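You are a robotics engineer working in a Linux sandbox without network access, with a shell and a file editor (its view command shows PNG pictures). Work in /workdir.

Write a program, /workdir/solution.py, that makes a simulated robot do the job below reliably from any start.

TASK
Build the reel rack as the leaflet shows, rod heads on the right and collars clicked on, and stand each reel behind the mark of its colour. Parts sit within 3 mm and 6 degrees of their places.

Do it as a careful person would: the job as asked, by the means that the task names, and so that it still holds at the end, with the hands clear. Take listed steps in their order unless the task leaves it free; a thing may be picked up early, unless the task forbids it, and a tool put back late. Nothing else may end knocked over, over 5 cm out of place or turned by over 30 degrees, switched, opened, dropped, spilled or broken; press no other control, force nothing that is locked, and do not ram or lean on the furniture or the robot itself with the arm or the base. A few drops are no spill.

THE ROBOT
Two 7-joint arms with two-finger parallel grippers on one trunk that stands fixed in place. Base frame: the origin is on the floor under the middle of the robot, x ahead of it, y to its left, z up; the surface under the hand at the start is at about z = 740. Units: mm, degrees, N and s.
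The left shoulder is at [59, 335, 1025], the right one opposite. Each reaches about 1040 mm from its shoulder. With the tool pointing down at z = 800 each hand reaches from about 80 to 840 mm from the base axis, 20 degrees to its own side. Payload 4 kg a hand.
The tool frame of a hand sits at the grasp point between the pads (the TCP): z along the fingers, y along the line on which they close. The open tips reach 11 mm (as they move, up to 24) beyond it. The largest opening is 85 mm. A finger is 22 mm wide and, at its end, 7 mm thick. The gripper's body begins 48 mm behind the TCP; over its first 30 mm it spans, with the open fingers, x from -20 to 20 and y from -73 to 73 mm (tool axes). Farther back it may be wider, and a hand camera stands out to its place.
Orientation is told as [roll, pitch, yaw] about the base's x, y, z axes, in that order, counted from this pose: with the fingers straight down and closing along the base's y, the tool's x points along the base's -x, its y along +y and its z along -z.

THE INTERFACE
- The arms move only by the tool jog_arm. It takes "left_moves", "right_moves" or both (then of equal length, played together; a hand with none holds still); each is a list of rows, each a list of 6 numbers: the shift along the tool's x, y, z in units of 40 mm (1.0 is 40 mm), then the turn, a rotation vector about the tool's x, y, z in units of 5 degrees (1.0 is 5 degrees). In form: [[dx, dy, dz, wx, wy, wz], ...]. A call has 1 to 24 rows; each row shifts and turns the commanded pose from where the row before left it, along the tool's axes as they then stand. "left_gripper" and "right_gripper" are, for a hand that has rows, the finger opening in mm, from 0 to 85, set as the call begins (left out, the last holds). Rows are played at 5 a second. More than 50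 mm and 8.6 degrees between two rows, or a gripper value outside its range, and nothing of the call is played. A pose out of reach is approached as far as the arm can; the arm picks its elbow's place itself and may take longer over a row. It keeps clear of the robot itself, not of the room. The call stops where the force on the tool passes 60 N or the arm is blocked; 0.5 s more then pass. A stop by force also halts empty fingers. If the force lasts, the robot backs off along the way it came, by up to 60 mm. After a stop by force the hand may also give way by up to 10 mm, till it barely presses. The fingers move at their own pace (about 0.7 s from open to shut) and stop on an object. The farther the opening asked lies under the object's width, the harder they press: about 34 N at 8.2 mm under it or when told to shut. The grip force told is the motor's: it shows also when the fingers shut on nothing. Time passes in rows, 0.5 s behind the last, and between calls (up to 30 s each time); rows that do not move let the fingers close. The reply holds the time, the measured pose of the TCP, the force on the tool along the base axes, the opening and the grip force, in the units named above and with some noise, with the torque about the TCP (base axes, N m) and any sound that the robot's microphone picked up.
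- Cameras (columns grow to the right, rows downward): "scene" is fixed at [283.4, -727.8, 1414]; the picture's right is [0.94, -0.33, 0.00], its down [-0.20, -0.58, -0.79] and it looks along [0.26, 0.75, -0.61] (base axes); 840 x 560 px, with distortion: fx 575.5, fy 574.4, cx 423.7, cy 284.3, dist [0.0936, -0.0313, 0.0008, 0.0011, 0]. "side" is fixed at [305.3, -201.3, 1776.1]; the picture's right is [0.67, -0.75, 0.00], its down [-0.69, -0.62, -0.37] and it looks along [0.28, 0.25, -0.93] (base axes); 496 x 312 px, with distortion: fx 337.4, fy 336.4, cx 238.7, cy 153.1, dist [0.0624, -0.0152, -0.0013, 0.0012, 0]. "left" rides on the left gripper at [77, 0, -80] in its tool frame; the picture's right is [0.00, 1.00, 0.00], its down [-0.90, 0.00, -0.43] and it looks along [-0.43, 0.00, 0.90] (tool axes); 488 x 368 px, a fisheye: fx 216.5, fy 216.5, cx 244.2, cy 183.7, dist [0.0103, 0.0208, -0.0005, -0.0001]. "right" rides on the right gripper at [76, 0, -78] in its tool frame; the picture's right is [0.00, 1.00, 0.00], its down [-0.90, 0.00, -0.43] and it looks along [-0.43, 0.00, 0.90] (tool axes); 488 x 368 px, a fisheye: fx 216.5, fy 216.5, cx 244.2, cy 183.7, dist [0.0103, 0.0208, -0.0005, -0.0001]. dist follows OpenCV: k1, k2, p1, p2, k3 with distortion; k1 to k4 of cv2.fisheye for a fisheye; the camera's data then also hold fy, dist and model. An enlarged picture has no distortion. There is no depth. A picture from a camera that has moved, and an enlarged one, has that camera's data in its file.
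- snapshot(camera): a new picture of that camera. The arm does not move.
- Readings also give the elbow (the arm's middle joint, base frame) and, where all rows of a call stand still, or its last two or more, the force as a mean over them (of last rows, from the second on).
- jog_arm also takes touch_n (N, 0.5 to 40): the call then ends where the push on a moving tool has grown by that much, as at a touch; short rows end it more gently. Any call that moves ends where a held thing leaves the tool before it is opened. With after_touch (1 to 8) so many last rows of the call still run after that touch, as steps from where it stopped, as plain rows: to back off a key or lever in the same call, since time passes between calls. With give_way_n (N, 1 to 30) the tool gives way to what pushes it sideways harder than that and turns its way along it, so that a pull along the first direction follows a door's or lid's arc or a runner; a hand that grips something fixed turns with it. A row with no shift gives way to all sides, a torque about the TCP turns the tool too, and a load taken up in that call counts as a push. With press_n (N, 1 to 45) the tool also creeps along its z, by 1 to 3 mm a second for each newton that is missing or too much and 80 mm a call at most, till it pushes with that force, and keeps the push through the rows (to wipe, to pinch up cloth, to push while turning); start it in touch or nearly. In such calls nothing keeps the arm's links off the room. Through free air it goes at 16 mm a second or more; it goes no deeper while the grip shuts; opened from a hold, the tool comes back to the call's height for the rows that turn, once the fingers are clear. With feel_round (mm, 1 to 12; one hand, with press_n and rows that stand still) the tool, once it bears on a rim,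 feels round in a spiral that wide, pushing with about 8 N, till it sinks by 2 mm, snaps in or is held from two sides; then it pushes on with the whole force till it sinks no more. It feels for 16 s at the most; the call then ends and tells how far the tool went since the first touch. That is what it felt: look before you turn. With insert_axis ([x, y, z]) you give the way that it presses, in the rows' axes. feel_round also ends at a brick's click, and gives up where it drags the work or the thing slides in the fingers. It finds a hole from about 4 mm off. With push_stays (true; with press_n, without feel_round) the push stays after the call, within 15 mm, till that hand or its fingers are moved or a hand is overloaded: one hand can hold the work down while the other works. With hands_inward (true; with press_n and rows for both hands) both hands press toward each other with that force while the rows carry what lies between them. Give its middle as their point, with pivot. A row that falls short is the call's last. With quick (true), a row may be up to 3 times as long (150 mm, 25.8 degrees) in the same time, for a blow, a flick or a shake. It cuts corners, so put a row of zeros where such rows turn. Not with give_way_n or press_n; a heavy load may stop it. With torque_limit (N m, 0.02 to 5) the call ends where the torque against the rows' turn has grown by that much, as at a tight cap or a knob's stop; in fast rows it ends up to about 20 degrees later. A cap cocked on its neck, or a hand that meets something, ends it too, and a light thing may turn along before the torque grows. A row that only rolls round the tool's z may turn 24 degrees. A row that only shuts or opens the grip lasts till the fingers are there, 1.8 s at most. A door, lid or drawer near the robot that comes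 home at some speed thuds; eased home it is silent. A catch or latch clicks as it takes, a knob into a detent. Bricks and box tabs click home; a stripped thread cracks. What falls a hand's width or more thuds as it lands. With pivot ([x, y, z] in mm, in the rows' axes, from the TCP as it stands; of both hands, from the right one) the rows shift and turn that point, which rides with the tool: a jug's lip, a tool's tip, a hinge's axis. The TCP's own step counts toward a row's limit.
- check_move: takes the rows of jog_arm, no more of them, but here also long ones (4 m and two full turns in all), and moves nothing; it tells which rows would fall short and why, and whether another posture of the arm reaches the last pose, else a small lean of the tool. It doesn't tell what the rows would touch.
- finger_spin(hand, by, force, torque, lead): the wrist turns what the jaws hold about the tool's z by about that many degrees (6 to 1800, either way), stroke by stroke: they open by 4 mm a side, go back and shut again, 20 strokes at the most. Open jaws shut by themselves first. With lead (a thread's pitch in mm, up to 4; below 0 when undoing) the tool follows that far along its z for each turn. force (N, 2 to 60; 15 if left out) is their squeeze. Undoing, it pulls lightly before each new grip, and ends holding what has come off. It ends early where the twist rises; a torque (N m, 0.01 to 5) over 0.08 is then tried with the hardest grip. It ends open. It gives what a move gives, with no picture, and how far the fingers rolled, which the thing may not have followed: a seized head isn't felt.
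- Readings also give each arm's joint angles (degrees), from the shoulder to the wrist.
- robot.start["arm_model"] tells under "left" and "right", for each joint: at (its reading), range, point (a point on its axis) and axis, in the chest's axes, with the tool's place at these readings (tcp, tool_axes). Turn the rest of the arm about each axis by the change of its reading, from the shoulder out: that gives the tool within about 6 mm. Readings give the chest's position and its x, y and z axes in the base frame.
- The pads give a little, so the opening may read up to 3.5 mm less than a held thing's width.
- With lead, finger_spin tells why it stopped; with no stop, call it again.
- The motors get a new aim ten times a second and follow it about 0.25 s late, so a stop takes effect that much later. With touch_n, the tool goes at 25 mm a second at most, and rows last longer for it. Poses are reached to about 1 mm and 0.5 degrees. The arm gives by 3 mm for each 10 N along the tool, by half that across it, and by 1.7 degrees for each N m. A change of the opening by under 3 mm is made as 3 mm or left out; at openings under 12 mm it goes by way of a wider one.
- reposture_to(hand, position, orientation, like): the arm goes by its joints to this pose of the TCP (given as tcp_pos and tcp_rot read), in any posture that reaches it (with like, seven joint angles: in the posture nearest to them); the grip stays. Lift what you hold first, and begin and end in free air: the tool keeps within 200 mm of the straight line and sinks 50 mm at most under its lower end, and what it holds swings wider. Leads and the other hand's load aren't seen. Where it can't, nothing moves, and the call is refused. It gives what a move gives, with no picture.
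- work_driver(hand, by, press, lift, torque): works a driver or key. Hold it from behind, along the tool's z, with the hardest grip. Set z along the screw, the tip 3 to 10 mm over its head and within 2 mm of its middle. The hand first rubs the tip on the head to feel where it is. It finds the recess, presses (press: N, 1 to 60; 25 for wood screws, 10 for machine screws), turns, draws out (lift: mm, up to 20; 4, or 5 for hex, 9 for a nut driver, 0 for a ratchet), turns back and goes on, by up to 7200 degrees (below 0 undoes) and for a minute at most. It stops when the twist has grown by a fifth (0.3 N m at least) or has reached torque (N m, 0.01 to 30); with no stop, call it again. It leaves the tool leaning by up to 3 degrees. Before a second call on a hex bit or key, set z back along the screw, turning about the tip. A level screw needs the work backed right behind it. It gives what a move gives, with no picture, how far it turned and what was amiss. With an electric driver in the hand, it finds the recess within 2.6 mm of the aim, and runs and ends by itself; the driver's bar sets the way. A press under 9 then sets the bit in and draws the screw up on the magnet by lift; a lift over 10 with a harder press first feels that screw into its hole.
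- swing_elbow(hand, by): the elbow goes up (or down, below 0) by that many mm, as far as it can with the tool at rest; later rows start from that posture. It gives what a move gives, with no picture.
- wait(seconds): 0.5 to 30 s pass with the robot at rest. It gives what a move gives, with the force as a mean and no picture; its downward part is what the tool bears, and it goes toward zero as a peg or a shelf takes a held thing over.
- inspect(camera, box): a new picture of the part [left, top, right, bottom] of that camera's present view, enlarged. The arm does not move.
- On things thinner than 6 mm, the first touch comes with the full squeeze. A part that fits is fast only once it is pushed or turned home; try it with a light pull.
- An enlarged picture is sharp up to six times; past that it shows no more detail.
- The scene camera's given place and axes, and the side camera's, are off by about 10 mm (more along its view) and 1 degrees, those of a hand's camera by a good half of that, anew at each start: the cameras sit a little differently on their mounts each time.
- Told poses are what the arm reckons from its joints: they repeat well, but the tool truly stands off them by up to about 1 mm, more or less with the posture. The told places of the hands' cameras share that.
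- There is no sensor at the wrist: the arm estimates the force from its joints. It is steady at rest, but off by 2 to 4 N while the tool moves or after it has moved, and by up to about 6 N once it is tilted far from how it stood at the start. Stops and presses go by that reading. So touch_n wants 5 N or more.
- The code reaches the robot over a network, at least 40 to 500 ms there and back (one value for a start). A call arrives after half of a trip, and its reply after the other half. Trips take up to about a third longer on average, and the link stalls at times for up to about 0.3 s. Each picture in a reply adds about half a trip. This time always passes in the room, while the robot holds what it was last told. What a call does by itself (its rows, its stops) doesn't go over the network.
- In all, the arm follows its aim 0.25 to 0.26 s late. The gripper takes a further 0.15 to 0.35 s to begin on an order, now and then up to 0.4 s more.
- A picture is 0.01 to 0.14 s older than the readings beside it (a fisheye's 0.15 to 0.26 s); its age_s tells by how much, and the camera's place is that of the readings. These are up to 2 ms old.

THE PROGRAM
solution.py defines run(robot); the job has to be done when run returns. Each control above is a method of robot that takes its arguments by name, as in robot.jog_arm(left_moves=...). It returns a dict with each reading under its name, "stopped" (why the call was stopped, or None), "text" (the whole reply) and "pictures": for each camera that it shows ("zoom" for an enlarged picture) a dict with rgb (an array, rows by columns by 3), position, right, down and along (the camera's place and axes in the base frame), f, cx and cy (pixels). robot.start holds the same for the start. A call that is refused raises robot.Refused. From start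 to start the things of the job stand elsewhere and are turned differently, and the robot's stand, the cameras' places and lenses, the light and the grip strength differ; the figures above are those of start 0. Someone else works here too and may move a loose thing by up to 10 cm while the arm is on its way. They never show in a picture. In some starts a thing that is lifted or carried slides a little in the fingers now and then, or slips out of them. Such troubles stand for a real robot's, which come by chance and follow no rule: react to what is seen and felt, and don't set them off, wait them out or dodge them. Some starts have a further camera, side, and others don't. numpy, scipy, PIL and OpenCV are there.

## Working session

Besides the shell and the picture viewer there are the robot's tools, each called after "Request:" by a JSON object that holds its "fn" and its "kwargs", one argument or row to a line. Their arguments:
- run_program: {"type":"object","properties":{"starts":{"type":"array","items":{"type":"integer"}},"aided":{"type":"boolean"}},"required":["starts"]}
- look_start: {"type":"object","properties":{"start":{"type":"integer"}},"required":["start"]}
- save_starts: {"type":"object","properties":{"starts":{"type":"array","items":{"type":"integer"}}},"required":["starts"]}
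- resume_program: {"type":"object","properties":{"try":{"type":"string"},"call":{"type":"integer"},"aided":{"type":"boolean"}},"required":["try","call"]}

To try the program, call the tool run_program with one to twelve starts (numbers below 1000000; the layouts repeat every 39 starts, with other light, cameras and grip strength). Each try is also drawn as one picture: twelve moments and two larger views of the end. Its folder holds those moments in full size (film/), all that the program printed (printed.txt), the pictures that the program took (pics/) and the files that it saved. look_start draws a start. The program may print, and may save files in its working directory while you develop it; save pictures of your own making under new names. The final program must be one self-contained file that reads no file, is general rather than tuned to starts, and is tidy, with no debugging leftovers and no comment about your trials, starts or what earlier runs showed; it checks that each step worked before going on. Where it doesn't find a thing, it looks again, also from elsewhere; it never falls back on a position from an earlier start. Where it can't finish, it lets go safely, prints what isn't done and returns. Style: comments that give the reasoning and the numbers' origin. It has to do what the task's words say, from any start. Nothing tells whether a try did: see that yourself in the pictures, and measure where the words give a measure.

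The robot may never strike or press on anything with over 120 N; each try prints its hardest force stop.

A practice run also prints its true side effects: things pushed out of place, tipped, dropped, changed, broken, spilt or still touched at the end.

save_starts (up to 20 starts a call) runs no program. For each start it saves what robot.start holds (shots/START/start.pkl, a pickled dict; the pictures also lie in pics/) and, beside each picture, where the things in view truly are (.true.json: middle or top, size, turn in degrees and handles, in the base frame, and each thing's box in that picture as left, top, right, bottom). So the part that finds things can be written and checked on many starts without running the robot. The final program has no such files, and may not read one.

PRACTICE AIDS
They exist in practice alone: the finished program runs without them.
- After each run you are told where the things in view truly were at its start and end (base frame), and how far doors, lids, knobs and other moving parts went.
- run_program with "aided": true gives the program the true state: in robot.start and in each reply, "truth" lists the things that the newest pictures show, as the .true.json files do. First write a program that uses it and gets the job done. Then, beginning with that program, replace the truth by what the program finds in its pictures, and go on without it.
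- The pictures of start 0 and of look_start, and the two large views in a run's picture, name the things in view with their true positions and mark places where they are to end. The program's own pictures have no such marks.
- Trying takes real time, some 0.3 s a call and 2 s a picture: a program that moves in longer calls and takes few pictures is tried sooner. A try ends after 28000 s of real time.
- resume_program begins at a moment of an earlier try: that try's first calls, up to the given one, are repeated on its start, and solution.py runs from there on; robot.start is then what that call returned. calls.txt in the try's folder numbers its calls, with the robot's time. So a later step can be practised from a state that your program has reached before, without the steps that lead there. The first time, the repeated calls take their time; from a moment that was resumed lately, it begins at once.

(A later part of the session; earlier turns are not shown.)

```bash
cd /workdir && cat src/60_hand.py src/65_plan.py
```

```text
# ----------------------------------------------------------------------------
# Moving the hands and taking pictures
# ----------------------------------------------------------------------------

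ROW_SHIFT, ROW_TURN, MAX_ROWS = 40.0, 5.0, 24  # the units and the limit of jog_arm's rows
FAST, CARRY, SLOW = 45.0, 16.0, 5.0            # mm a row: empty, loaded, and near things
TURN_STEP = 8.0                                # degrees a row; 8.6 are allowed
UPPER_ARM, FOREARM, WRIST_BEHIND_TCP = 421.0, 314.0, 310.0  # from the arm's model
WRIST_REACH = 712.0                            # keeps off the stretched arm
WRIST_LEAST_X = 171.0                          # ahead of the shoulder: keeps the wrist off the trunk
SEAM = 25.0                                    # how far to keep from the ends of the last joint's turn


class Setback(Exception):
    """A step did not go as planned and has to be looked at again."""


def camera_pose(picture):
    axes = np.column_stack([picture[key] for key in ("right", "down", "along")])
    return pose(picture["position"], Rotation.from_matrix(axes).as_matrix())


def lean_and_yaw(T):
    """A tool's axes as a yaw of the upright tool, followed by a lean (a rotation vector)."""
    lean = Rotation.align_vectors(T[:3, 2], -Z)[0]
    return lean.as_rotvec(degrees=True), heading(-lean.inv().apply(T[:3, 0]))


class Hand:
    sigma = None  # as a link in a chain, a hand is where its readings say

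    def __init__(self, rig, name):
        self.rig, self.name = rig, name
        self.side = 1 if name == "left" else -1
        self.offset = np.zeros(3)  # how far the tool truly stands off its told place
        start = rig.reading
        self.shoulder = np.add(start["chest position"], start["arm_model"][name]["point"][1])
        self.lens = start["pictures"][name]
        self.cast = colour_cast(self.lens["rgb"])
        self.told_mount = inv(self.T) @ camera_pose(self.lens)
        self.mount = Link(self.told_mount)
        self.aim = self.T  # the commanded pose: rows count from it, and the robot doesn't tell it

    def read(self, key):
        return np.array(self.rig.reading[f"{self.name}_{key}"], float)

    @property
    def T(self):
        return pose(self.read("tcp_pos") + self.offset, Rotation.from_euler("xyz", self.read("tcp_rot"), True).as_matrix() @ POINT_DOWN)

    @property
    def gap(self):
        return float(self.read("finger_gap"))

    @property
    def pinching(self):
        return bool(self.gap > 3 and self.read("grasp_force") > 5)

    def to_wrist(self, T):
        return T[:3, 3] - WRIST_BEHIND_TCP * T[:3, 2] - self.shoulder

    def stretch(self, T):
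        return np.linalg.norm(self.to_wrist(T))

    def winding(self, T):
        """The tool's yaw from the arm's own direction. With the elbow up, the last joint's range
        covers 5 to 355 degrees of it: the camera can't be swung through the shoulder's side."""
        return (lean_and_yaw(T)[1] - heading(T[:3, 3] - self.shoulder)) % 360

    def can_take(self, T, slack=0):
        """Whether the arm takes the pose with its elbow up, its limits widened by the slack (mm and degrees).
        Far leaned, the wrist has to stay bent downward."""
        line, stretch, lean = self.to_wrist(T), self.stretch(T), angle_between(T[:3, 2], -Z)
        if max(stretch - WRIST_REACH, WRIST_LEAST_X - line[0], lean - 56, abs(self.winding(T) - 180) - 180 + SEAM) > slack:
            return False
        if lean < 36 + slack:
            return True
        dip = np.degrees(np.arccos((stretch ** 2 + FOREARM ** 2 - UPPER_ARM ** 2) / (2 * stretch * FOREARM)))
        forearm = turn(np.cross(Z, line), dip) @ line
        return np.cross(forearm, T[:3, 2]) @ np.cross(Z, line) > 0 and 25 < angle_between(forearm, T[:3, 2]) < 105

    def within_reach(self, T, pivot):
        """T leaned about the pivot, wrist toward the shoulder, just as far as the reach needs."""
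        axis = np.cross(Z, self.shoulder - pivot)
        for angle in range(0, 46, 3):
            leaned = pose(pivot, turn(axis, angle)) @ pose(-np.asarray(pivot)) @ T
            if self.stretch(leaned) <= WRIST_REACH:
                break
        return leaned

    def path(self, goals, step, rows=1):
        """One pose a row through the goals, so many rows to each at least, the wrist turning the way its range allows."""
        poses, here = [], self.aim
        by_joint = 180 - self.side * self.read("joint angles")[6]
        winding = by_joint + wrap(self.winding(here) - by_joint)
        for goal in goals:
            (lean0, yaw0), (lean1, yaw1) = lean_and_yaw(here), lean_and_yaw(goal)
            swing = wrap(heading(goal[:3, 3] - self.shoulder) - heading(here[:3, 3] - self.shoulder))
            spin = wrap(yaw1 - yaw0)
            if abs(spin) > 5 or abs(swing) > 5:
                spin = self.winding(goal) - winding + swing
            winding += spin - swing
            shift = goal[:3, 3] - here[:3, 3]
            angle = np.hypot(spin, np.linalg.norm(lean1 - lean0)) * 1.04
            n = int(max(rows, np.ceil(np.linalg.norm(shift) / step), np.ceil(angle / min(TURN_STEP, step))))
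            if len(poses) > 1 and step > 2 * SLOW:
                poses.append(here)  # a still row, so that the lagging arm doesn't cut the corner
            for s in np.arange(1, n + 1) / n:
                lean = Rotation.from_rotvec(lean0 + s * (lean1 - lean0), degrees=True).as_matrix()
                poses.append(pose(here[:3, 3] + s * shift, lean @ turn(Z, yaw0 + s * spin) @ POINT_DOWN))
            here = goal
        return poses

    def move(self, *goals, step=FAST, grip=None, rest=0, **options):
        """Goes through the goals and rests for so many rows. Tells whether a touch ended the move."""
        poses = self.path(goals, step)
        poses += [poses[-1] if poses else self.aim] * rest
        return self.rig.play({self: poses}, {self: grip}, **options)

    def set_grip(self, gap):
        self.move(grip=gap, rest=1)  # a lone still row lasts till the fingers are there

    def raise_elbow(self):
        """Each turn of the wrist leaves the elbow farther to one side, in the end in the other arm's way."""
        if abs(unit(np.cross(Z, self.to_wrist(self.T))) @ (self.read("elbow") - self.shoulder)) > 70:
            self.rig.call("swing_elbow", hand=self.name, by=200)
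            self.resync()

    @property
    def twisted(self):
        """Whether the shoulder, the upper arm or the wrist is turned half round. Then a joint soon meets its end."""
        angles = self.read("joint angles")
        return min(angles[1], angles[5]) < 0 or abs(angles[2]) > 110

    def untwist(self):
        """Takes the same pose with the elbow up and the joints near the middle of their ranges."""
        like = [0, 15, 0, 100, 0, 70, self.side * (180 - self.winding(self.T))]
        self.rig.call("reposture_to", hand=self.name, position=self.read("tcp_pos").tolist(),
                      orientation=self.read("tcp_rot").tolist(), like=like)
        self.resync()

    def resync(self, share=1.0):
        """Takes the measured pose for the commanded one; the joints' friction makes it only so good."""
        self.aim = self.aim @ from_twist(share * twist(inv(self.aim) @ self.T))

    def settle(self, goal, point=(0, 0, 0), tolerance=0.35):
        """Goes to the goal, and makes up for friction till a point in the tool's axes is close to it."""
        self.move(goal, step=2 * SLOW, rest=1)
        for _ in range(3):
            if np.linalg.norm(apply(self.T, point) - apply(goal, point), axis=-1).max() < tolerance:
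                break
            self.resync(0.7)
            self.move(goal, rest=1)

    def body(self, T=None, gap=None):
        return Body(make_hand(round(self.gap if gap is None else gap)), Link(self.T if T is None else T))

    def photograph(self, points, margin=10.0):
        """An enlarged picture of these points and the margin round them."""
        seen = apply(inv(self.T @ self.mount.T), points).reshape(-1, 3)
        seen = seen[:, None] + margin * np.array([X, -X, Y, -Y])
        flat = (seen[..., :2] / np.maximum(seen[..., 2:], 1.0)).reshape(-1, 2).clip(-1.3, 1.3)
        corners = grid(*np.c_[flat.min(0), flat.max(0)])
        lens = self.lens
        K = np.array([[lens["f"], 0, lens["cx"]], [0, lens["fy"], lens["cy"]], [0, 0, 1]])
        pixels = cv2.fisheye.distortPoints(corners, K, np.asarray(lens["dist"], float))
        # inspect gives the square round the box's undistorted corners, so the inner box is enough.
        low = np.array([pixels[0, :, 0].max(), pixels[:, 0, 1].max()])
        high = np.array([pixels[1, :, 0].min(), pixels[:, 1, 1].min()])
        size = np.array(lens["rgb"].shape[1::-1])
        low = np.clip(low, 0, size - 30)
        high = np.clip(high, low + 30, size)
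        picture = self.rig.call("inspect", camera=self.name, box=[int(v) for v in (*low, *np.ceil(high))])["pictures"]["zoom"]
        tool = Link(shifted(camera_pose(picture) @ inv(self.told_mount), self.offset))
        fingers = make_hand(round(self.gap) - 3 * self.pinching, camera=False)  # the pads mirror what they hold
        return View(picture, self.cast, [tool, self.mount], [Body(fingers, tool), self.rig.other(self).body()])


class Rig:
    """Both hands and the robot's latest reading."""

    def __init__(self, robot):
        self.robot, self.reading = robot, robot.start
        self.hands = self.left, self.right = Hand(self, "left"), Hand(self, "right")

    def other(self, hand):
        return self.right if hand is self.left else self.left

    def call(self, control, **arguments):
        try:
            reply = getattr(self.robot, control)(**arguments)
        except self.robot.Refused as refusal:
            raise Setback(f"{control} was refused: {refusal}") from refusal
        if "left_tcp_pos" in reply:
            self.reading = reply
        return reply

    def play(self, paths, grips=None, pressing=False, **options):
        """Plays the hands' paths together. Tells whether a touch ended them; any other stop is a setback."""
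        count = max(len(poses) for poses in paths.values())
        paths = {hand: [hand.aim] + poses + [(poses or [hand.aim])[-1]] * (count - len(poses))
                 for hand, poses in paths.items()}
        for first in range(0, count, MAX_ROWS):
            arguments = dict(options)
            for hand, poses in paths.items():
                part = poses[first:first + MAX_ROWS + 1]
                steps = np.array([twist(inv(a) @ b) for a, b in zip(part, part[1:])])
                arguments[f"{hand.name}_moves"] = (steps / np.repeat([ROW_SHIFT, ROW_TURN], 3)).round(5).tolist()
                if grips and grips.get(hand) is not None:
                    arguments[f"{hand.name}_gripper"] = float(np.clip(grips[hand], 0, 85))
                hand.aim = part[-1]
            stopped = self.call("jog_arm", **arguments)["stopped"]
            if stopped:
                touched = "feel_round" in options or "touch_n" in options and "as much as was asked" in stopped
                for hand, poses in paths.items():
                    hand.aim = nearest_on(poses[first:first + MAX_ROWS + 1], hand.T) if touched else hand.T
                if touched:
                    return True
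                raise Setback(stopped)
        for hand in paths:
            shift, angle = apart(hand.aim, hand.T)
            if not pressing:
                hand.resync(1.0 if shift > 2.5 or angle > 1.0 else 0.3)
                if shift > 12 or angle > 5:
                    raise Setback(f"the {hand.name} hand fell {shift:.0f} mm and {angle:.0f} degrees short")
        return False

    def move_both(self, left, right, step=FAST, grips=None, rest=0, **options):
        paths = {self.left: self.left.path(left, step), self.right: self.right.path(right, step)}
        longest = max(paths.values(), key=len)
        longest += longest[-1:] * rest
        return self.play(paths, grips, **options)


def nearest_on(poses, T):
    """The pose on a path that lies nearest to T: after a touch, the commanded pose is there."""
    best = []
    for a, b in zip(poses, poses[1:]):
        way = b[:3, 3] - a[:3, 3]
        s = np.clip((T[:3, 3] - a[:3, 3]) @ way / max(way @ way, 1e-9), 0, 1)
        best.append(a @ from_twist(s * twist(inv(a) @ b)))
    return min(best, key=lambda P: np.linalg.norm(P[:3, 3] - T[:3, 3]))


# ----------------------------------------------------------------------------
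# Where parts go, and how they are held
# ----------------------------------------------------------------------------

HOVER = 105.0  # this far back from a grasp, the hand's camera has the part in the middle of its view
REEL_Z = ROD_Z + np.sqrt((REEL_RADIUS + ROD_RADIUS) ** 2 - HOLE_Y ** 2)  # a reel rests on both rods
ROUND = ("rod", "collar") + COLOURS  # their turn about their own x doesn't matter


def twins(kind, T):
    """The poses in which a part looks the same as at T."""
    return [T] if kind in ("base", "rod") else [T, T @ pose(axes=turn(X if kind == "collar" else Z, 180))]


class Seat:
    """A part's place in the rack's axes. It goes in along 'way', from 'standoff' mm before the place, with the
    hand's camera on the side 'camera'. 'eyes' are the directions from which the free hand watches, and 'leads'
    the part's points that have to hit their holes. With 'lanes', it comes from so far behind the rack."""

    def __init__(self, name, kind, hand, T, way, standoff, camera, eyes, leads=((0, 0, 0),), lanes=()):
        self.name, self.kind, self.hand, self.T = name, kind, hand, T
        self.way, self.standoff, self.camera, self.eyes, self.leads, self.lanes = way, standoff, camera, eyes, leads, lanes

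    def holds(self, T):
        """Whether a part at T, in the rack's axes, sits within the task's 3 mm and 6 degrees."""
        if self.kind in ROUND:
            angle = min(angle_between(P[:3, 0], T[:3, 0]) for P in twins(self.kind, self.T))
        else:
            angle = min(apart(P, T)[1] for P in twins(self.kind, self.T))
        return apart(self.T, T)[0] < 3 and angle < 6


LANES = (125, 112, 95)  # the longer the better, as far as the arm reaches
ROD_SIDES = (("back", HOLE_Y), ("front", -HOLE_Y))
SEATS = (  # in the leaflet's order
    [Seat(f"divider {i + 1}", "divider", "left", pose((x, 0, SLOT_FLOOR)), -Z, 38, Y, [(0.85, 0, 1)],
          [(0, -52, 0), (0, 52, 0)], LANES) for i, x in enumerate(SLOTS)]
    + [Seat(f"{side} rod", "rod", "right", level((WALL_OUTSIDE, y, ROD_Z + 1), 180), -X, ROD_LENGTH + 14, X,
            [(-0.45, -0.8, 0.85), (-0.45, 0.15, 1)], [(ROD_LENGTH, 0, 0)]) for side, y in ROD_SIDES]
    + [Seat(f"{side} collar", "collar", "left", pose((-WALL_OUTSIDE - COLLAR_LENGTH / 2, y, ROD_Z - 0.5)), X, 24, -X,
            [(0.7, 0, 1)]) for side, y in ROD_SIDES]
    + [Seat("tape guide", "guide", "left", pose((0, PEG_Y, PLATE_TOP)), -Z, 26, -Y, [(0.85, -0.3, 0.9)],
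            [(-73, 0, 0), (73, 0, 0)])]
    + [Seat(f"{colour} reel", colour, "left", pose((x, 0, REEL_Z)), -Z, 62, Y, [(0.85, 0, 1)], lanes=LANES)
       for colour, x in zip(COLOURS, BAYS)])


class Fitted(Body):
    """A part in its seat: it goes wherever the rack goes."""

    def __init__(self, seat, rack):
        super().__init__(SHAPES[seat.kind], rack.chain[0], Link(seat.T))
        self.seat, self.kind = seat, seat.kind


class Grip:
    """A way to pinch a part, in its own axes: the pads close along 'across' on 'width' mm, from 'opening'. The tips
    go 'bite' mm beyond 'point', or up to 'spare' less where they would meet the table or the part's own 'floor'.
    The hand may lean by up to 'lean' about the closing line, and roll by up to 'roll' across it.
    With 'ahead', the camera is on the other side."""

    def __init__(self, across, point, width, opening, bite, spare=4.5, floor=-np.inf, lean=30, roll=0, ahead=None):
        self.across, self.point, self.width, self.opening = across, point, width, opening
        self.bite, self.spare, self.floor, self.ahead = bite, spare, floor, ahead
        self.tilts = list(itertools.product(range(-lean, lean + 1, 6), range(-roll, roll + 1, 6)))

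    def tools(self, T):
        """The tool's poses on a part at T."""
        across = T[:3, :3] @ self.across
        if abs(across[2]) > 0.71:
            return
        down, tip = unit(across * across[2] - Z), finger_tip(self.width)
        corners = box([-11, 11], np.array([-1, 1]) * (self.opening / 2 + 7), [tip])
        for y, (lean, roll) in itertools.product((across, -across), self.tilts):
            axes = np.c_[np.cross(y, down), y, down] @ turn(Y, lean) @ turn(X, roll)
            tool = pose(apply(T, self.point) + (self.bite - tip) * axes[:, 2], axes)
            lack = max(0, TABLE + 1.4 - apply(tool, corners)[:, 2].min(), self.floor - apply(inv(T) @ tool, corners)[:, 2].min())
            if lack < -self.spare * axes[2, 2] and (self.ahead is None or axes[:, 0] @ T[:3, :3] @ self.ahead < 0):
                yield backed_off(tool, lack / -axes[2, 2])


# The grips with which a part can go into the rack.
GRIPS = {
    # The fingers go into the second and fourth slot, over the base's centre of weight.
    "base": [Grip(X, (0, -13, PLATE_TOP), 60.2, 66, 5.5, 2.5, floor=SLOT_FLOOR + 1.5)],
    "divider": [Grip(X, (0, y, 51), 12, opening, 10) for opening in (19, 16) for y in (0, -10, 10)],
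    # The pads stay 2 mm behind the head's face and 3.5 mm behind the collar's, which have to meet the wall.
    "rod": [Grip(Y, (-13, 0, 0), 2 * HEAD_RADIUS, 28, 7, 3.5, lean=0, roll=30, ahead=X)],
    "collar": [Grip(Y, (-6.2, 0, 0), 2 * COLLAR_RADIUS, 28, 7.2, 3, lean=12, ahead=X)],
    # By its middle tooth: there is no room for a finger between the guide and the dividers.
    "guide": [Grip(X, (0, 0, 16), TOOTH, 23, 3.6, 3, floor=12.3)],
    **{colour: [Grip(X, (0, 0, 0), REEL_WIDTH, 28, 28 - REEL_RADIUS)] for colour in COLOURS}}

# Further grips, to bring a part nearer or to turn it over: leaned one way to take it, the other way to lay it down.
OTHER_GRIPS = {
    "divider": [Grip(Z, (0, 0, 31), DIVIDER_HEIGHT, 72, 4.5, 11, lean=48)]
               + [Grip(X, (0, y, 38), 12, 21, 8, lean=54) for y in (-30, 30)],
    "rod": [Grip(Y, (-8, 0, 0), 2 * HEAD_RADIUS, 28, 7, 3.5, lean=18, roll=24)],
    "collar": [Grip(Y, (0, 0, 0), 2 * COLLAR_RADIUS, 27, 7.2, 12, lean=54, roll=12),
               Grip(X, (0, 0, 0), COLLAR_LENGTH, 24, 7.2, 6, roll=6)],
    "guide": [Grip(Y, (0, 0, 10), 14.2, 23, 6), Grip(X, (0, 0, 16), TOOTH, 23, 3.6, 11, floor=4, lean=48)]}


class Load(Body):
    """A part in a hand, which is the first link of its chain. The second is its slide between the pads."""
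    SLIDE = [5, 0.8, 5, 0.7, 6, 0.7]

    def __init__(self, hand, part, grip, tool):
        pinch = pose((0, 0, finger_tip(grip.width) - 8))
        super().__init__(part.shape, hand, Link(pinch, self.SLIDE), Link(inv(tool @ pinch) @ part.T))
        self.hand, self.part, self.kind, self.grip, self.grasp = hand, part, part.kind, grip, tool

    @property
    def in_hand(self):
        return self.chain[1].T @ self.chain[2].T

    @property
    def sag(self):
        """How far the part can slide and swing down before it leaves the fingers."""
        return 8.0 if self.kind in ("base", "collar") else 22.0

    def search(self, views):
        """Fits the slide to the pictures: from where it was and, while that fits badly, from farther off."""
        (_, slide, grasp), before, trials = self.chain, self.chain[1].T, []
        pairs, size = [(view.loosened(None), self) for view in views], 0.4 if self.kind == "collar" else 1
        if self.kind == "collar":  # pinched across its corners, it may roll onto its flats
            grasp.T = grasp.first @ pose(axes=turn(X, 30 * (self.hand.gap < COLLAR_RADIUS + COLLAR_FLAT)))
        for swing, x, z in itertools.product((0, -15, 15, -30, 30, -45, 45), (0, -12, 12), (0, 10, -10)):
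            slide.T = before @ from_twist(size * np.array([x, 0, z, 0, swing, 0]))
            trials.append((np.mean(fit(pairs, np.maximum(size * np.array([9, 9, 6, 4, 2.5, 1.5, 1]), 1))), slide.T))
            if trials[-1][0] > 0.7:
                break
        slide.T = max(trials, key=lambda trial: trial[0])[1]

    def seen_at(self, T):
        self.chain[1].T = inv(self.hand.T) @ T @ inv(self.chain[2].T)

    def tools_for(self, T):
        """The tool's poses that put the part at T; a round one is turned about its axis till the tool is most upright."""
        tool, roll = inv(self.in_hand), self.kind in ROUND and abs(T[2, 0]) < 0.5
        return [P @ pose(axes=turn(X, roll * (heading(-P[2, 1:3]) - heading(tool[1:3, 2])))) @ tool for P in twins(self.kind, T)]


def backed_off(T, distance):
    return T @ pose((0, 0, -distance))
```

```bash
cd /workdir && cat src/70_bench.py
```

```text
# ----------------------------------------------------------------------------
# Knowing the table, and getting about over it
# ----------------------------------------------------------------------------

HEADROOM = 9.5  # mm over whatever a hand or its load passes
KIT = {**dict.fromkeys(COLOURS, 1), "rod": 2, "divider": 5, "guide": 1, "collar": 2}  # easiest to tell first
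PLATE = box([-93, 93], [-91, 58], [PLATE_TOP])


class Bench:
    """Where everything is, how the hands get round it, and how they look at it."""

    def __init__(self, robot):
        self.rig = Rig(robot)
        self.rack, self.load = None, None
        self.loose, self.fitted = [], {}
        self.disturbed = set()  # the kinds that may no longer lie as they were laid out
        self.misses = collections.defaultdict(list)  # for each kind, where one was expected and couldn't be taken
        self.clutter = np.full(MAP_SIZE, TABLE + 110, np.float32)  # until surveyed: as high as the reels

    def assembly(self):
        held = self.load and self.load.part
        return [self.rack, *self.fitted.values()] if self.rack and self.rack is not held else []

    def still_loose(self, kind):
        return KIT[kind] - sum(body.kind == kind for body in self.fitted.values())

    def relief(self, margin, without=None):
        return Relief(self.clutter, [body for body in self.loose + self.assembly() if body is not without], margin)

    def crowded(self, hand, poses):
        other = self.rig.other(hand).body()
        return any(overlap(hand.body(T), other, 30.0) for T in poses[::-3])

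    def make_room(self, hand, poses):
        if self.crowded(hand, poses):
            if self.load and self.load.hand is not hand:
                raise Setback("the hands are in each other's way")
            self.park(self.rig.other(hand))

    def hop(self, hand, goal, gap):
        """The goals that lead an empty hand straight to the goal or, if anything is in the way, just over it."""
        line = np.array([hand.aim] + hand.path([goal], 8.0))
        lack = HEADROOM - self.relief(8).clearance(swept(line, make_hand(round(max(hand.gap, gap))).skin))
        height = (line[:, 2, 3] + lack).max()
        return [shifted(T, Z * max(height - T[2, 3], 0)) for T in (hand.aim, goal) if lack.max() > 0] + [goal]

    def travel(self, hand, goal, gap):
        """Goes to the goal. Fingers that stand between things are lifted out before they open."""
        goals = self.hop(hand, goal, gap)
        self.make_room(hand, hand.path(goals, FAST))
        if len(goals) > 1 and gap > hand.gap + 5:
            hand.move(goals.pop(0))
        hand.move(*goals, grip=gap, rest=1)
        hand.raise_elbow()

    def park(self, hand):
        at = np.array([400, hand.side * 430, 1020])
        if np.linalg.norm(hand.T[:3, 3] - at) > 5:
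            goal = tool_down(at, heading(at - hand.shoulder) + np.clip(hand.winding(hand.aim), 60, 300))
            hand.move(*self.hop(hand, goal, hand.gap))
            hand.raise_elbow()
        if hand.twisted:
            hand.untwist()

    def carry(self, goal):
        """Takes the load to the goal, slowly and by the way on which it would fall least far: over the table if it can."""
        load, hand, relief = self.load, self.load.hand, self.relief(8)
        held, fingers = apply(load.in_hand, load.shape.skin), make_hand(round(hand.gap)).skin
        start, end = hand.aim[:2, 3], goal[:2, 3]

        def route(via, turning, stride=1):
            """The turning poses along two straight legs, each as low as it may be, and the legs' length."""
            poses, legs = np.array([hand.aim] + turning), np.cumsum(np.linalg.norm([0 * via, via - start, end - via], axis=1))
            for axis in (0, 1):
                poses[:, axis, 3] = np.interp(np.linspace(0, legs[-1], len(poses)), legs, [start[axis], via[axis], end[axis]])
            poses[:, 2, 3] += HEADROOM - np.minimum(relief.clearance(swept(poses, fingers[::stride])),
                                                    relief.clearance(swept(poses, held[::stride])) - load.sag)
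            return poses, legs[-1]

        def risk(via):
            poses, length = route(via, turning, 5)
            return length * np.mean((swept(poses, held[::5])[..., 2].min(1) - TABLE) ** 2)

        turning = hand.path([goal], FAST, rows=40)
        low = np.maximum(np.minimum(start, end) - 180, WORK_AREA[0] + 90)  # well away from the table's edge
        high = np.minimum(np.maximum(start, end) + 180, WORK_AREA[1] - 90)
        vias = sorted([(start + end) / 2, *grid(*map(np.arange, low, high, (45, 45))).reshape(-1, 2)], key=risk)
        via = next((via for via in vias if all(hand.can_take(T, 6) for T in route(via, turning, 5)[0])), (start + end) / 2)
        length = np.linalg.norm(via - start) + np.linalg.norm(end - via)
        poses, _ = route(via, hand.path([goal], FAST, rows=int(length / CARRY) + 1))
        # It rises a row before it has to, and no faster than it goes; it doesn't dip under a high goal at the end.
        heights, rows = ndimage.maximum_filter1d(poses[:, 2, 3], 3), np.arange(len(poses))
        heights[-1] = max(heights[-1], goal[2, 3])
        poses[:, 2, 3] = (heights - CARRY * np.abs(rows - rows[:, None])).max(1)
        rise, sink = (np.linspace(a, b, 2 + int(apart(a, b)[0] / CARRY)) for a, b in ((hand.aim, poses[0]), (poses[-1], goal)))
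        self.make_room(hand, poses)
        LOG('carry', load.kind, 'via', via, 'length %.0f' % length, 'fall', (swept(poses, held)[..., 2].min(1) - TABLE).round()[::3])
        self.rig.play({hand: [*rise[1:], *poses, *sink, goal]})
        hand.raise_elbow()

    def look(self, hand, points, margin=10.0):
        view = hand.photograph(points, margin)
        view.screens += self.assembly() + ([self.load] if self.load else [])
        return view

    def watch(self, hand, points, toward_eye, distances=(300, 350, 400, 450), margin=10.0):
        """Photographs the points from about that direction, with the least awkward pose of the hand."""
        target, mount, relief, choices = (points.min(0) + points.max(0)) / 2, hand.mount.T, self.relief(15), []
        for detour in (np.zeros(3), *(angle * way for angle in (12, 24) for way in (X, -X, Y, -Y))):
            ray = -Rotation.from_rotvec(detour, degrees=True).apply(unit(toward_eye))
            for yaw in range(0, 360, 15):
                upright = tool_down((0, 0, 0), yaw)[:3, :3]
                swing = Rotation.align_vectors(ray, upright @ mount[:3, 2])[0].as_rotvec(degrees=True)
                lean = max(np.linalg.norm(swing) - 10, 0)  # 10 degrees off the camera's axis is clear of the fingers
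                axes = turn(swing, lean) @ upright
                for distance in distances:
                    T = pose(target - distance * ray - axes @ mount[:3, 3], axes)
                    if lean < 35 and hand.can_take(T):
                        swivel = abs(hand.winding(T) - hand.winding(hand.aim))
                        choices.append((lean + 3 * np.linalg.norm(detour) + 0.1 * swivel + 0.2 * distance, T))
        for _, T in sorted(choices, key=lambda choice: choice[0]):
            if relief.clearance(apply(T, make_hand(85).skin)) > 15 and not (
                    self.load and (self.crowded(hand, [T]) or self.crowded(hand, hand.path(self.hop(hand, T, 85), FAST)))):
                self.travel(hand, T, 85)
                return self.look(hand, points, margin)
        raise Setback(f"the {hand.name} hand has nowhere to watch from")

    def wide_views(self, thorough=False):
        """Four pictures from 300 mm up that cover the table; if thorough, four more from nearer and farther."""
        views = []
        for hand in self.rig.hands:
            if hand.T[2, 3] < 1000 or hand.side * hand.T[1, 3] < 0 or hand.twisted:
                self.park(hand)
        for x, *ys in [(540, 130, -370), (540, 370, -130)] + thorough * [(400, 220, -220), (660, 220, -220)]:
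            self.rig.move_both(*([tool_down((x, y, 1040), 90 * np.sign(y))] for y in ys), rest=1,
                               grips=dict.fromkeys(self.rig.hands, 85))
            for hand, y in zip(self.rig.hands, ys):
                views.append(hand.photograph(box([x - 270, x + 310], [y - 220 * hand.side, y + 180 * hand.side], [TABLE]), 0))
        return views

    def survey(self, views):
        """Finds the rack, all parts that are still loose, and what else stands about."""
        self.follow_rack(views)
        table, earlier, self.loose = Survey(views), self.loose, []
        for kind in KIT:
            if self.still_loose(kind):
                lies = list(dict.fromkeys([AS_DELIVERED[kind]] + LIES[kind] * (kind in self.disturbed)))
                count = self.still_loose(kind) + min(len(self.misses[kind]), 2)  # the best ones may be look-alikes
                self.loose += table.parts(lies, count, [part for part in earlier if part.kind == kind], self.assembly() + self.loose)
        self.clutter = table.clutter(self.assembly() + self.loose)
        LOG('survey', [(p.kind, p.lie.steps, *p.middle.round().tolist(), round(float(p.merit), 2)) for p in self.loose], 'rack', self.rack.middle)
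        return table

    def follow_rack(self, views):
        """Finds the rack again, wherever it has gone."""
        for view in views:
            view.screens = view.hands + self.assembly() + ([self.load] if self.load else [])
        before = self.rack.T
        if refine(self.rack, views).merit < 0.75:
            self.rack.rest_at(before)
            trials = []
            for T in [before] + [T for view in views for T in guesses(view, self.rack.lie, WORK_AREA, 2)]:
                self.rack.rest_at(T)
                trials.append((refine(self.rack, views, (8, 6, 4, 3, 2, 1.2, 0.8)).merit, self.rack.T))
            merit, T = max(trials, key=lambda trial: trial[0])
            self.rack.rest_at(T if merit > 0.4 else before)
            if merit <= 0.4:
                raise Setback("the rack is not in sight")
        self.rack.rest_at(self.rack.T)

    def align(self, views):
        """Fits the rack to close pictures. The first one counts as told; the others may err as their arms do."""
        self.rack.rest_at(self.rack.T)
        before = self.rack.T
        for view in views[1:]:
            view.chain[0].sigma = 2 * ARM_ERROR
        agreements = fit([(view, self.rack) for view in views], (6, 4, 2.5, 1.5, 1, 0.6))
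        LOG('align', np.round(agreements, 2), twist(inv(before) @ self.rack.T))
        for view in views:
            view.chain[0].sigma = None
        if max(agreements) < 0.6:
            self.rack.rest_at(before)
            raise Setback("the rack is not where it was")

    def calibrate(self):
        """Finds the base, and from three pictures of it with each hand turned differently, where the cameras
        truly sit on the hands (up to 16 mm off their told places) and how the two arms' reckonings differ."""
        for hand in self.rig.hands:
            hand.mount.T = hand.told_mount
        wide = self.wide_views(thorough="base" in self.disturbed)
        base, views = find_base(wide, WORK_AREA), []
        if base is None:
            raise Setback("the base is not in sight")
        rack = Part(base.lie, level((*base.T[:2, 3], TABLE), heading(base.T[:3, 0])), [30, 30, 0.1, 0.02, 0.02, 8])
        middle = rack.middle * [1, 1, 0] + Z * TABLE
        for hand in self.rig.hands[::-1]:
            self.park(self.rig.other(hand))
            for winding in (90, 180, 270)[::hand.side]:
                T = tool_down(middle + 175 * Z, heading(middle - hand.shoulder) + winding) @ pose((-45, 0, 0))
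                hand.move(hand.within_reach(T, middle), rest=1)
                views.append(hand.photograph(base.points, 20))
                seen, tool = find_base(views[-1:], middle[:2] + [[-170], [170]]), views[-1].chain[0]
                if seen is None:
                    raise Setback("the base has moved")
                tool.T, tool.sigma = rack.T @ inv(seen.T) @ tool.T, ARM_ERROR  # the fit starts with the edges in place
        for hand in self.rig.hands:
            hand.mount.sigma = np.array([8, 8, 12, 0.7, 0.7, 0.7])
        agreements = fit([(view, rack) for view in views], (2, 2, 1.5, 1, 1, 0.6))
        for hand in self.rig.hands:
            hand.mount.sigma = None
        if min(agreements) < 0.75 or max(apart(view.chain[0].first, view.chain[0].T)[0] for view in views) > 3:
            raise Setback("the pictures of the base don't agree")
        for hand in self.rig.hands:
            tools = [view.chain[0] for view in views if view.chain[1] is hand.mount]
            error = np.mean([apply(tool.T @ inv(tool.first), middle) - middle for tool in tools], 0)
            hand.offset, hand.aim = hand.offset + error, shifted(hand.aim, error)
            LOG('offset', hand.name, hand.offset, np.round(agreements, 2))
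        self.rack = Part(base.lie, rack.T)
        self.survey(wide)
```

```bash
cd /workdir && cat src/75_handle.py
```

```text
# ----------------------------------------------------------------------------
# Picking parts up and laying them down
# ----------------------------------------------------------------------------

GUARD = 9.0  # N: a touch that ends a careful move; the reading drifts by up to 4 N


class Handler(Bench):
    def __init__(self, robot):
        super().__init__(robot)
        self.in_work = None  # the part or the load that was handled last

    def plan(self, part, grips, hands, suits):
        """The best load that a hand can make of the part: in reach, upright, clear of all else, fit for its purpose."""
        reliefs = [self.relief(margin, without=part) for margin in (0, 2, 5)]
        choices = [(angle_between(tool[:3, 2], -Z) + 2 * rank + 0.01 * hand.stretch(tool) + 0.02 * abs(hand.winding(tool) - 180),
                    hand, grip, tool) for rank, grip in enumerate(grips) for tool in grip.tools(part.T) for hand in hands
                   if hand.can_take(tool) and hand.can_take(backed_off(tool, 40))]
        best, least = None, np.inf
        for cost, hand, grip, tool in sorted(choices, key=lambda choice: choice[0]):
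            if cost >= least:
                break
            points = swept([backed_off(tool, back) for back in (0, 15, 40)], make_hand(grip.opening).skin)
            tight = sum(relief.clearance(points).min() < 0 for relief in reliefs)
            load = Load(hand, part, grip, tool)
            if tight < 3 and cost + 8 * tight ** 2 < least and suits(load):
                best, least = load, cost + 8 * tight ** 2
        return best

    def find_again(self, part, view):
        """Updates the part from a close picture. A collar is told, and its ends apart, by its seam."""
        view.screens = [body for body in view.screens if body is not part]
        anchor = apply(part.chain[0].T, part.lie.anchor)
        others = [other for other in self.loose if other is not part]
        found = [seen for seen in find([part.lie], [view], anchor[:2] + [[-24], [24]], 3, [part], close=True)
                 if seen.merit > CLOSE_MERIT[part.kind] and not any(overlap(seen, other, -3.0) for other in others)]
        places = [seen.chain[0].T for seen in found[:1]]
        if places and part.kind == "collar" and part.lie.steps == 0:  # a seam is a tenth darker, and grain a hundredth
            LOG('seam', np.round([seam_depth(view, places[0] @ level((0, 0, 0), yaw) @ part.lie.T) for yaw in (0, 180)], 3))
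            places = [T for T in (places[0], places[0] @ level((0, 0, 0), 180)) if seam_depth(view, T @ part.lie.T) > 0.035]
        if len(places) != 1:
            self.misses[part.kind].append(part.middle)
            raise Setback(f"the {part.kind} is not where it seemed to be")
        part.rest_at(places[0])
        LOG('find_again', part.kind, 'merit %.2f' % found[0].merit, part.middle, 'yaw %.1f' % heading(part.T[:3, 0]), 'true', TRUE(part.kind, part.middle))
        DRAW([view], [part])

    def pick(self, part, plan):
        """Looks at the part from above its grasp and again from just before it, then takes it.
        Tells whether the plan gave a grasp on the part as it turned out to lie."""
        self.in_work, load = part, plan()
        for _ in range(2):  # once more from the new side, if the look has changed the grasp
            if load is None:
                break
            hand, before = load.hand, load
            hover = hand.within_reach(backed_off(load.grasp, HOVER), part.middle)
            lack = HEADROOM - self.relief(8).clearance(apply(hover, make_hand(85).skin))
            self.travel(hand, shifted(hover, Z * max(lack, 0)), 85)
            self.find_again(part, self.look(hand, part.points, 25))
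            load = plan()
            if load and load.hand is hand and apart(before.grasp, load.grasp)[1] < 20:
                break
        if load is None:
            return False
        hand, tool, grip = load.hand, load.grasp, load.grip
        LOG('grasp', hand.name, twist(inv(tool_down(tool[:3, 3], lean_and_yaw(tool)[1])) @ tool)[3:], 'width', grip.width)
        depth = finger_tip(grip.width) - apply(load.in_hand, part.shape.skin)[:, 2].min()
        hand.set_grip(grip.opening)
        self.travel(hand, backed_off(tool, min(depth + 14, 70)), grip.opening)
        if part.kind != "rod" and agreement(self.look(hand, part.points), part, 2.0) < 0.35:
            raise Setback(f"the {part.kind} has moved")
        if hand.move(tool, step=SLOW, rest=1, touch_n=GUARD):
            raise Setback(f"the fingers met something on the way to the {part.kind}")
        hand.set_grip(0)
        if not -4 < hand.gap - grip.width < 2:  # the pads give a little
            raise Setback(f"the fingers closed to {hand.gap:.1f} mm on the {part.kind}")
        self.in_work = self.load = load
        self.loose = [other for other in self.loose if other is not part]
        return True

    def release(self):
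        """Opens no wider than the part's neighbours allow, and draws back to where the camera sees it."""
        load, hand = self.load, self.load.hand
        self.in_work, self.load = Part(load.part.lie, load.T @ inv(load.part.lie.T)), None
        hand.set_grip(min(load.grip.opening, hand.gap + (4 if load.kind in COLOURS else 8)))
        hand.resync()
        hand.move(backed_off(hand.aim, 30), step=2 * SLOW)
        hand.move(hand.within_reach(backed_off(hand.aim, HOVER - 30), self.in_work.middle), rest=1)

    def laying(self, load, places):
        """The most upright pose of the tool that lays the load at one of the places, and that place; or None."""
        choices = [(angle_between(tool[:3, 2], -Z) + 0.05 * abs(load.hand.winding(tool) - 180) + 0.2 * rank, tool, place)
                   for rank, place in enumerate(places) for tool in load.tools_for(place.T)
                   if load.hand.can_take(tool) and load.hand.can_take(backed_off(tool, 40))]
        relief = choices and self.relief(5, without=load.part)
        for _, tool, place in sorted(choices, key=lambda choice: choice[0]):
            if relief.clearance(apply(tool, make_hand(load.grip.opening).skin)) > 0:
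                return tool, place
        return None

    def set_down(self, tool, place):
        """Lowers the load onto the table by touch. A hand that is relieved of the base's 7 N feels that, too."""
        hand, part = self.load.hand, self.load.part
        self.carry(shifted(tool, Z * (HEADROOM + self.load.sag)))
        hand.move(shifted(tool, -0.5 * Z), step=3.0, rest=1, touch_n=GUARD + 6 * (part is self.rack))
        self.release()
        if part is self.rack:
            part.rest_at(place.T)
        else:
            self.loose.append(place)

    def study(self, kind, site):
        """The parts of a kind that lie near the site in any way, as two close pictures show them."""
        reach = 60 + np.ptp(SHAPES[kind].skin, axis=0).max() / 2
        points = [*site[:2], TABLE + 20] + box([-reach, reach], [-reach, reach], [0])
        hand = self.rig.left if site[1] > -100 else self.rig.right
        views = [self.watch(hand, points, eye) for eye in ((-0.1, 0.5 * hand.side, 1), (-0.45, -0.35 * hand.side, 1))]
        found = find_fallen(kind, views, site[:2] + [[-reach], [reach]])
        LOG('study', kind, site, [(p.lie.steps, p.middle.round(), round(float(p.merit), 2)) for p in found], 'true', TRUE(kind, site))
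        DRAW(views, found[:1])
        # A rod may stick in the rack's holes.
        others = [other for other in self.loose if other.kind != kind] + self.assembly() * (kind != "rod")
        return [part for part in found if part.merit > CLOSE_MERIT[kind] + 0.1 and part.points[:, 2].min() > TABLE - 4
                and not any(overlap(part, other, -9 if other is self.rack else -5) for other in others)]
```

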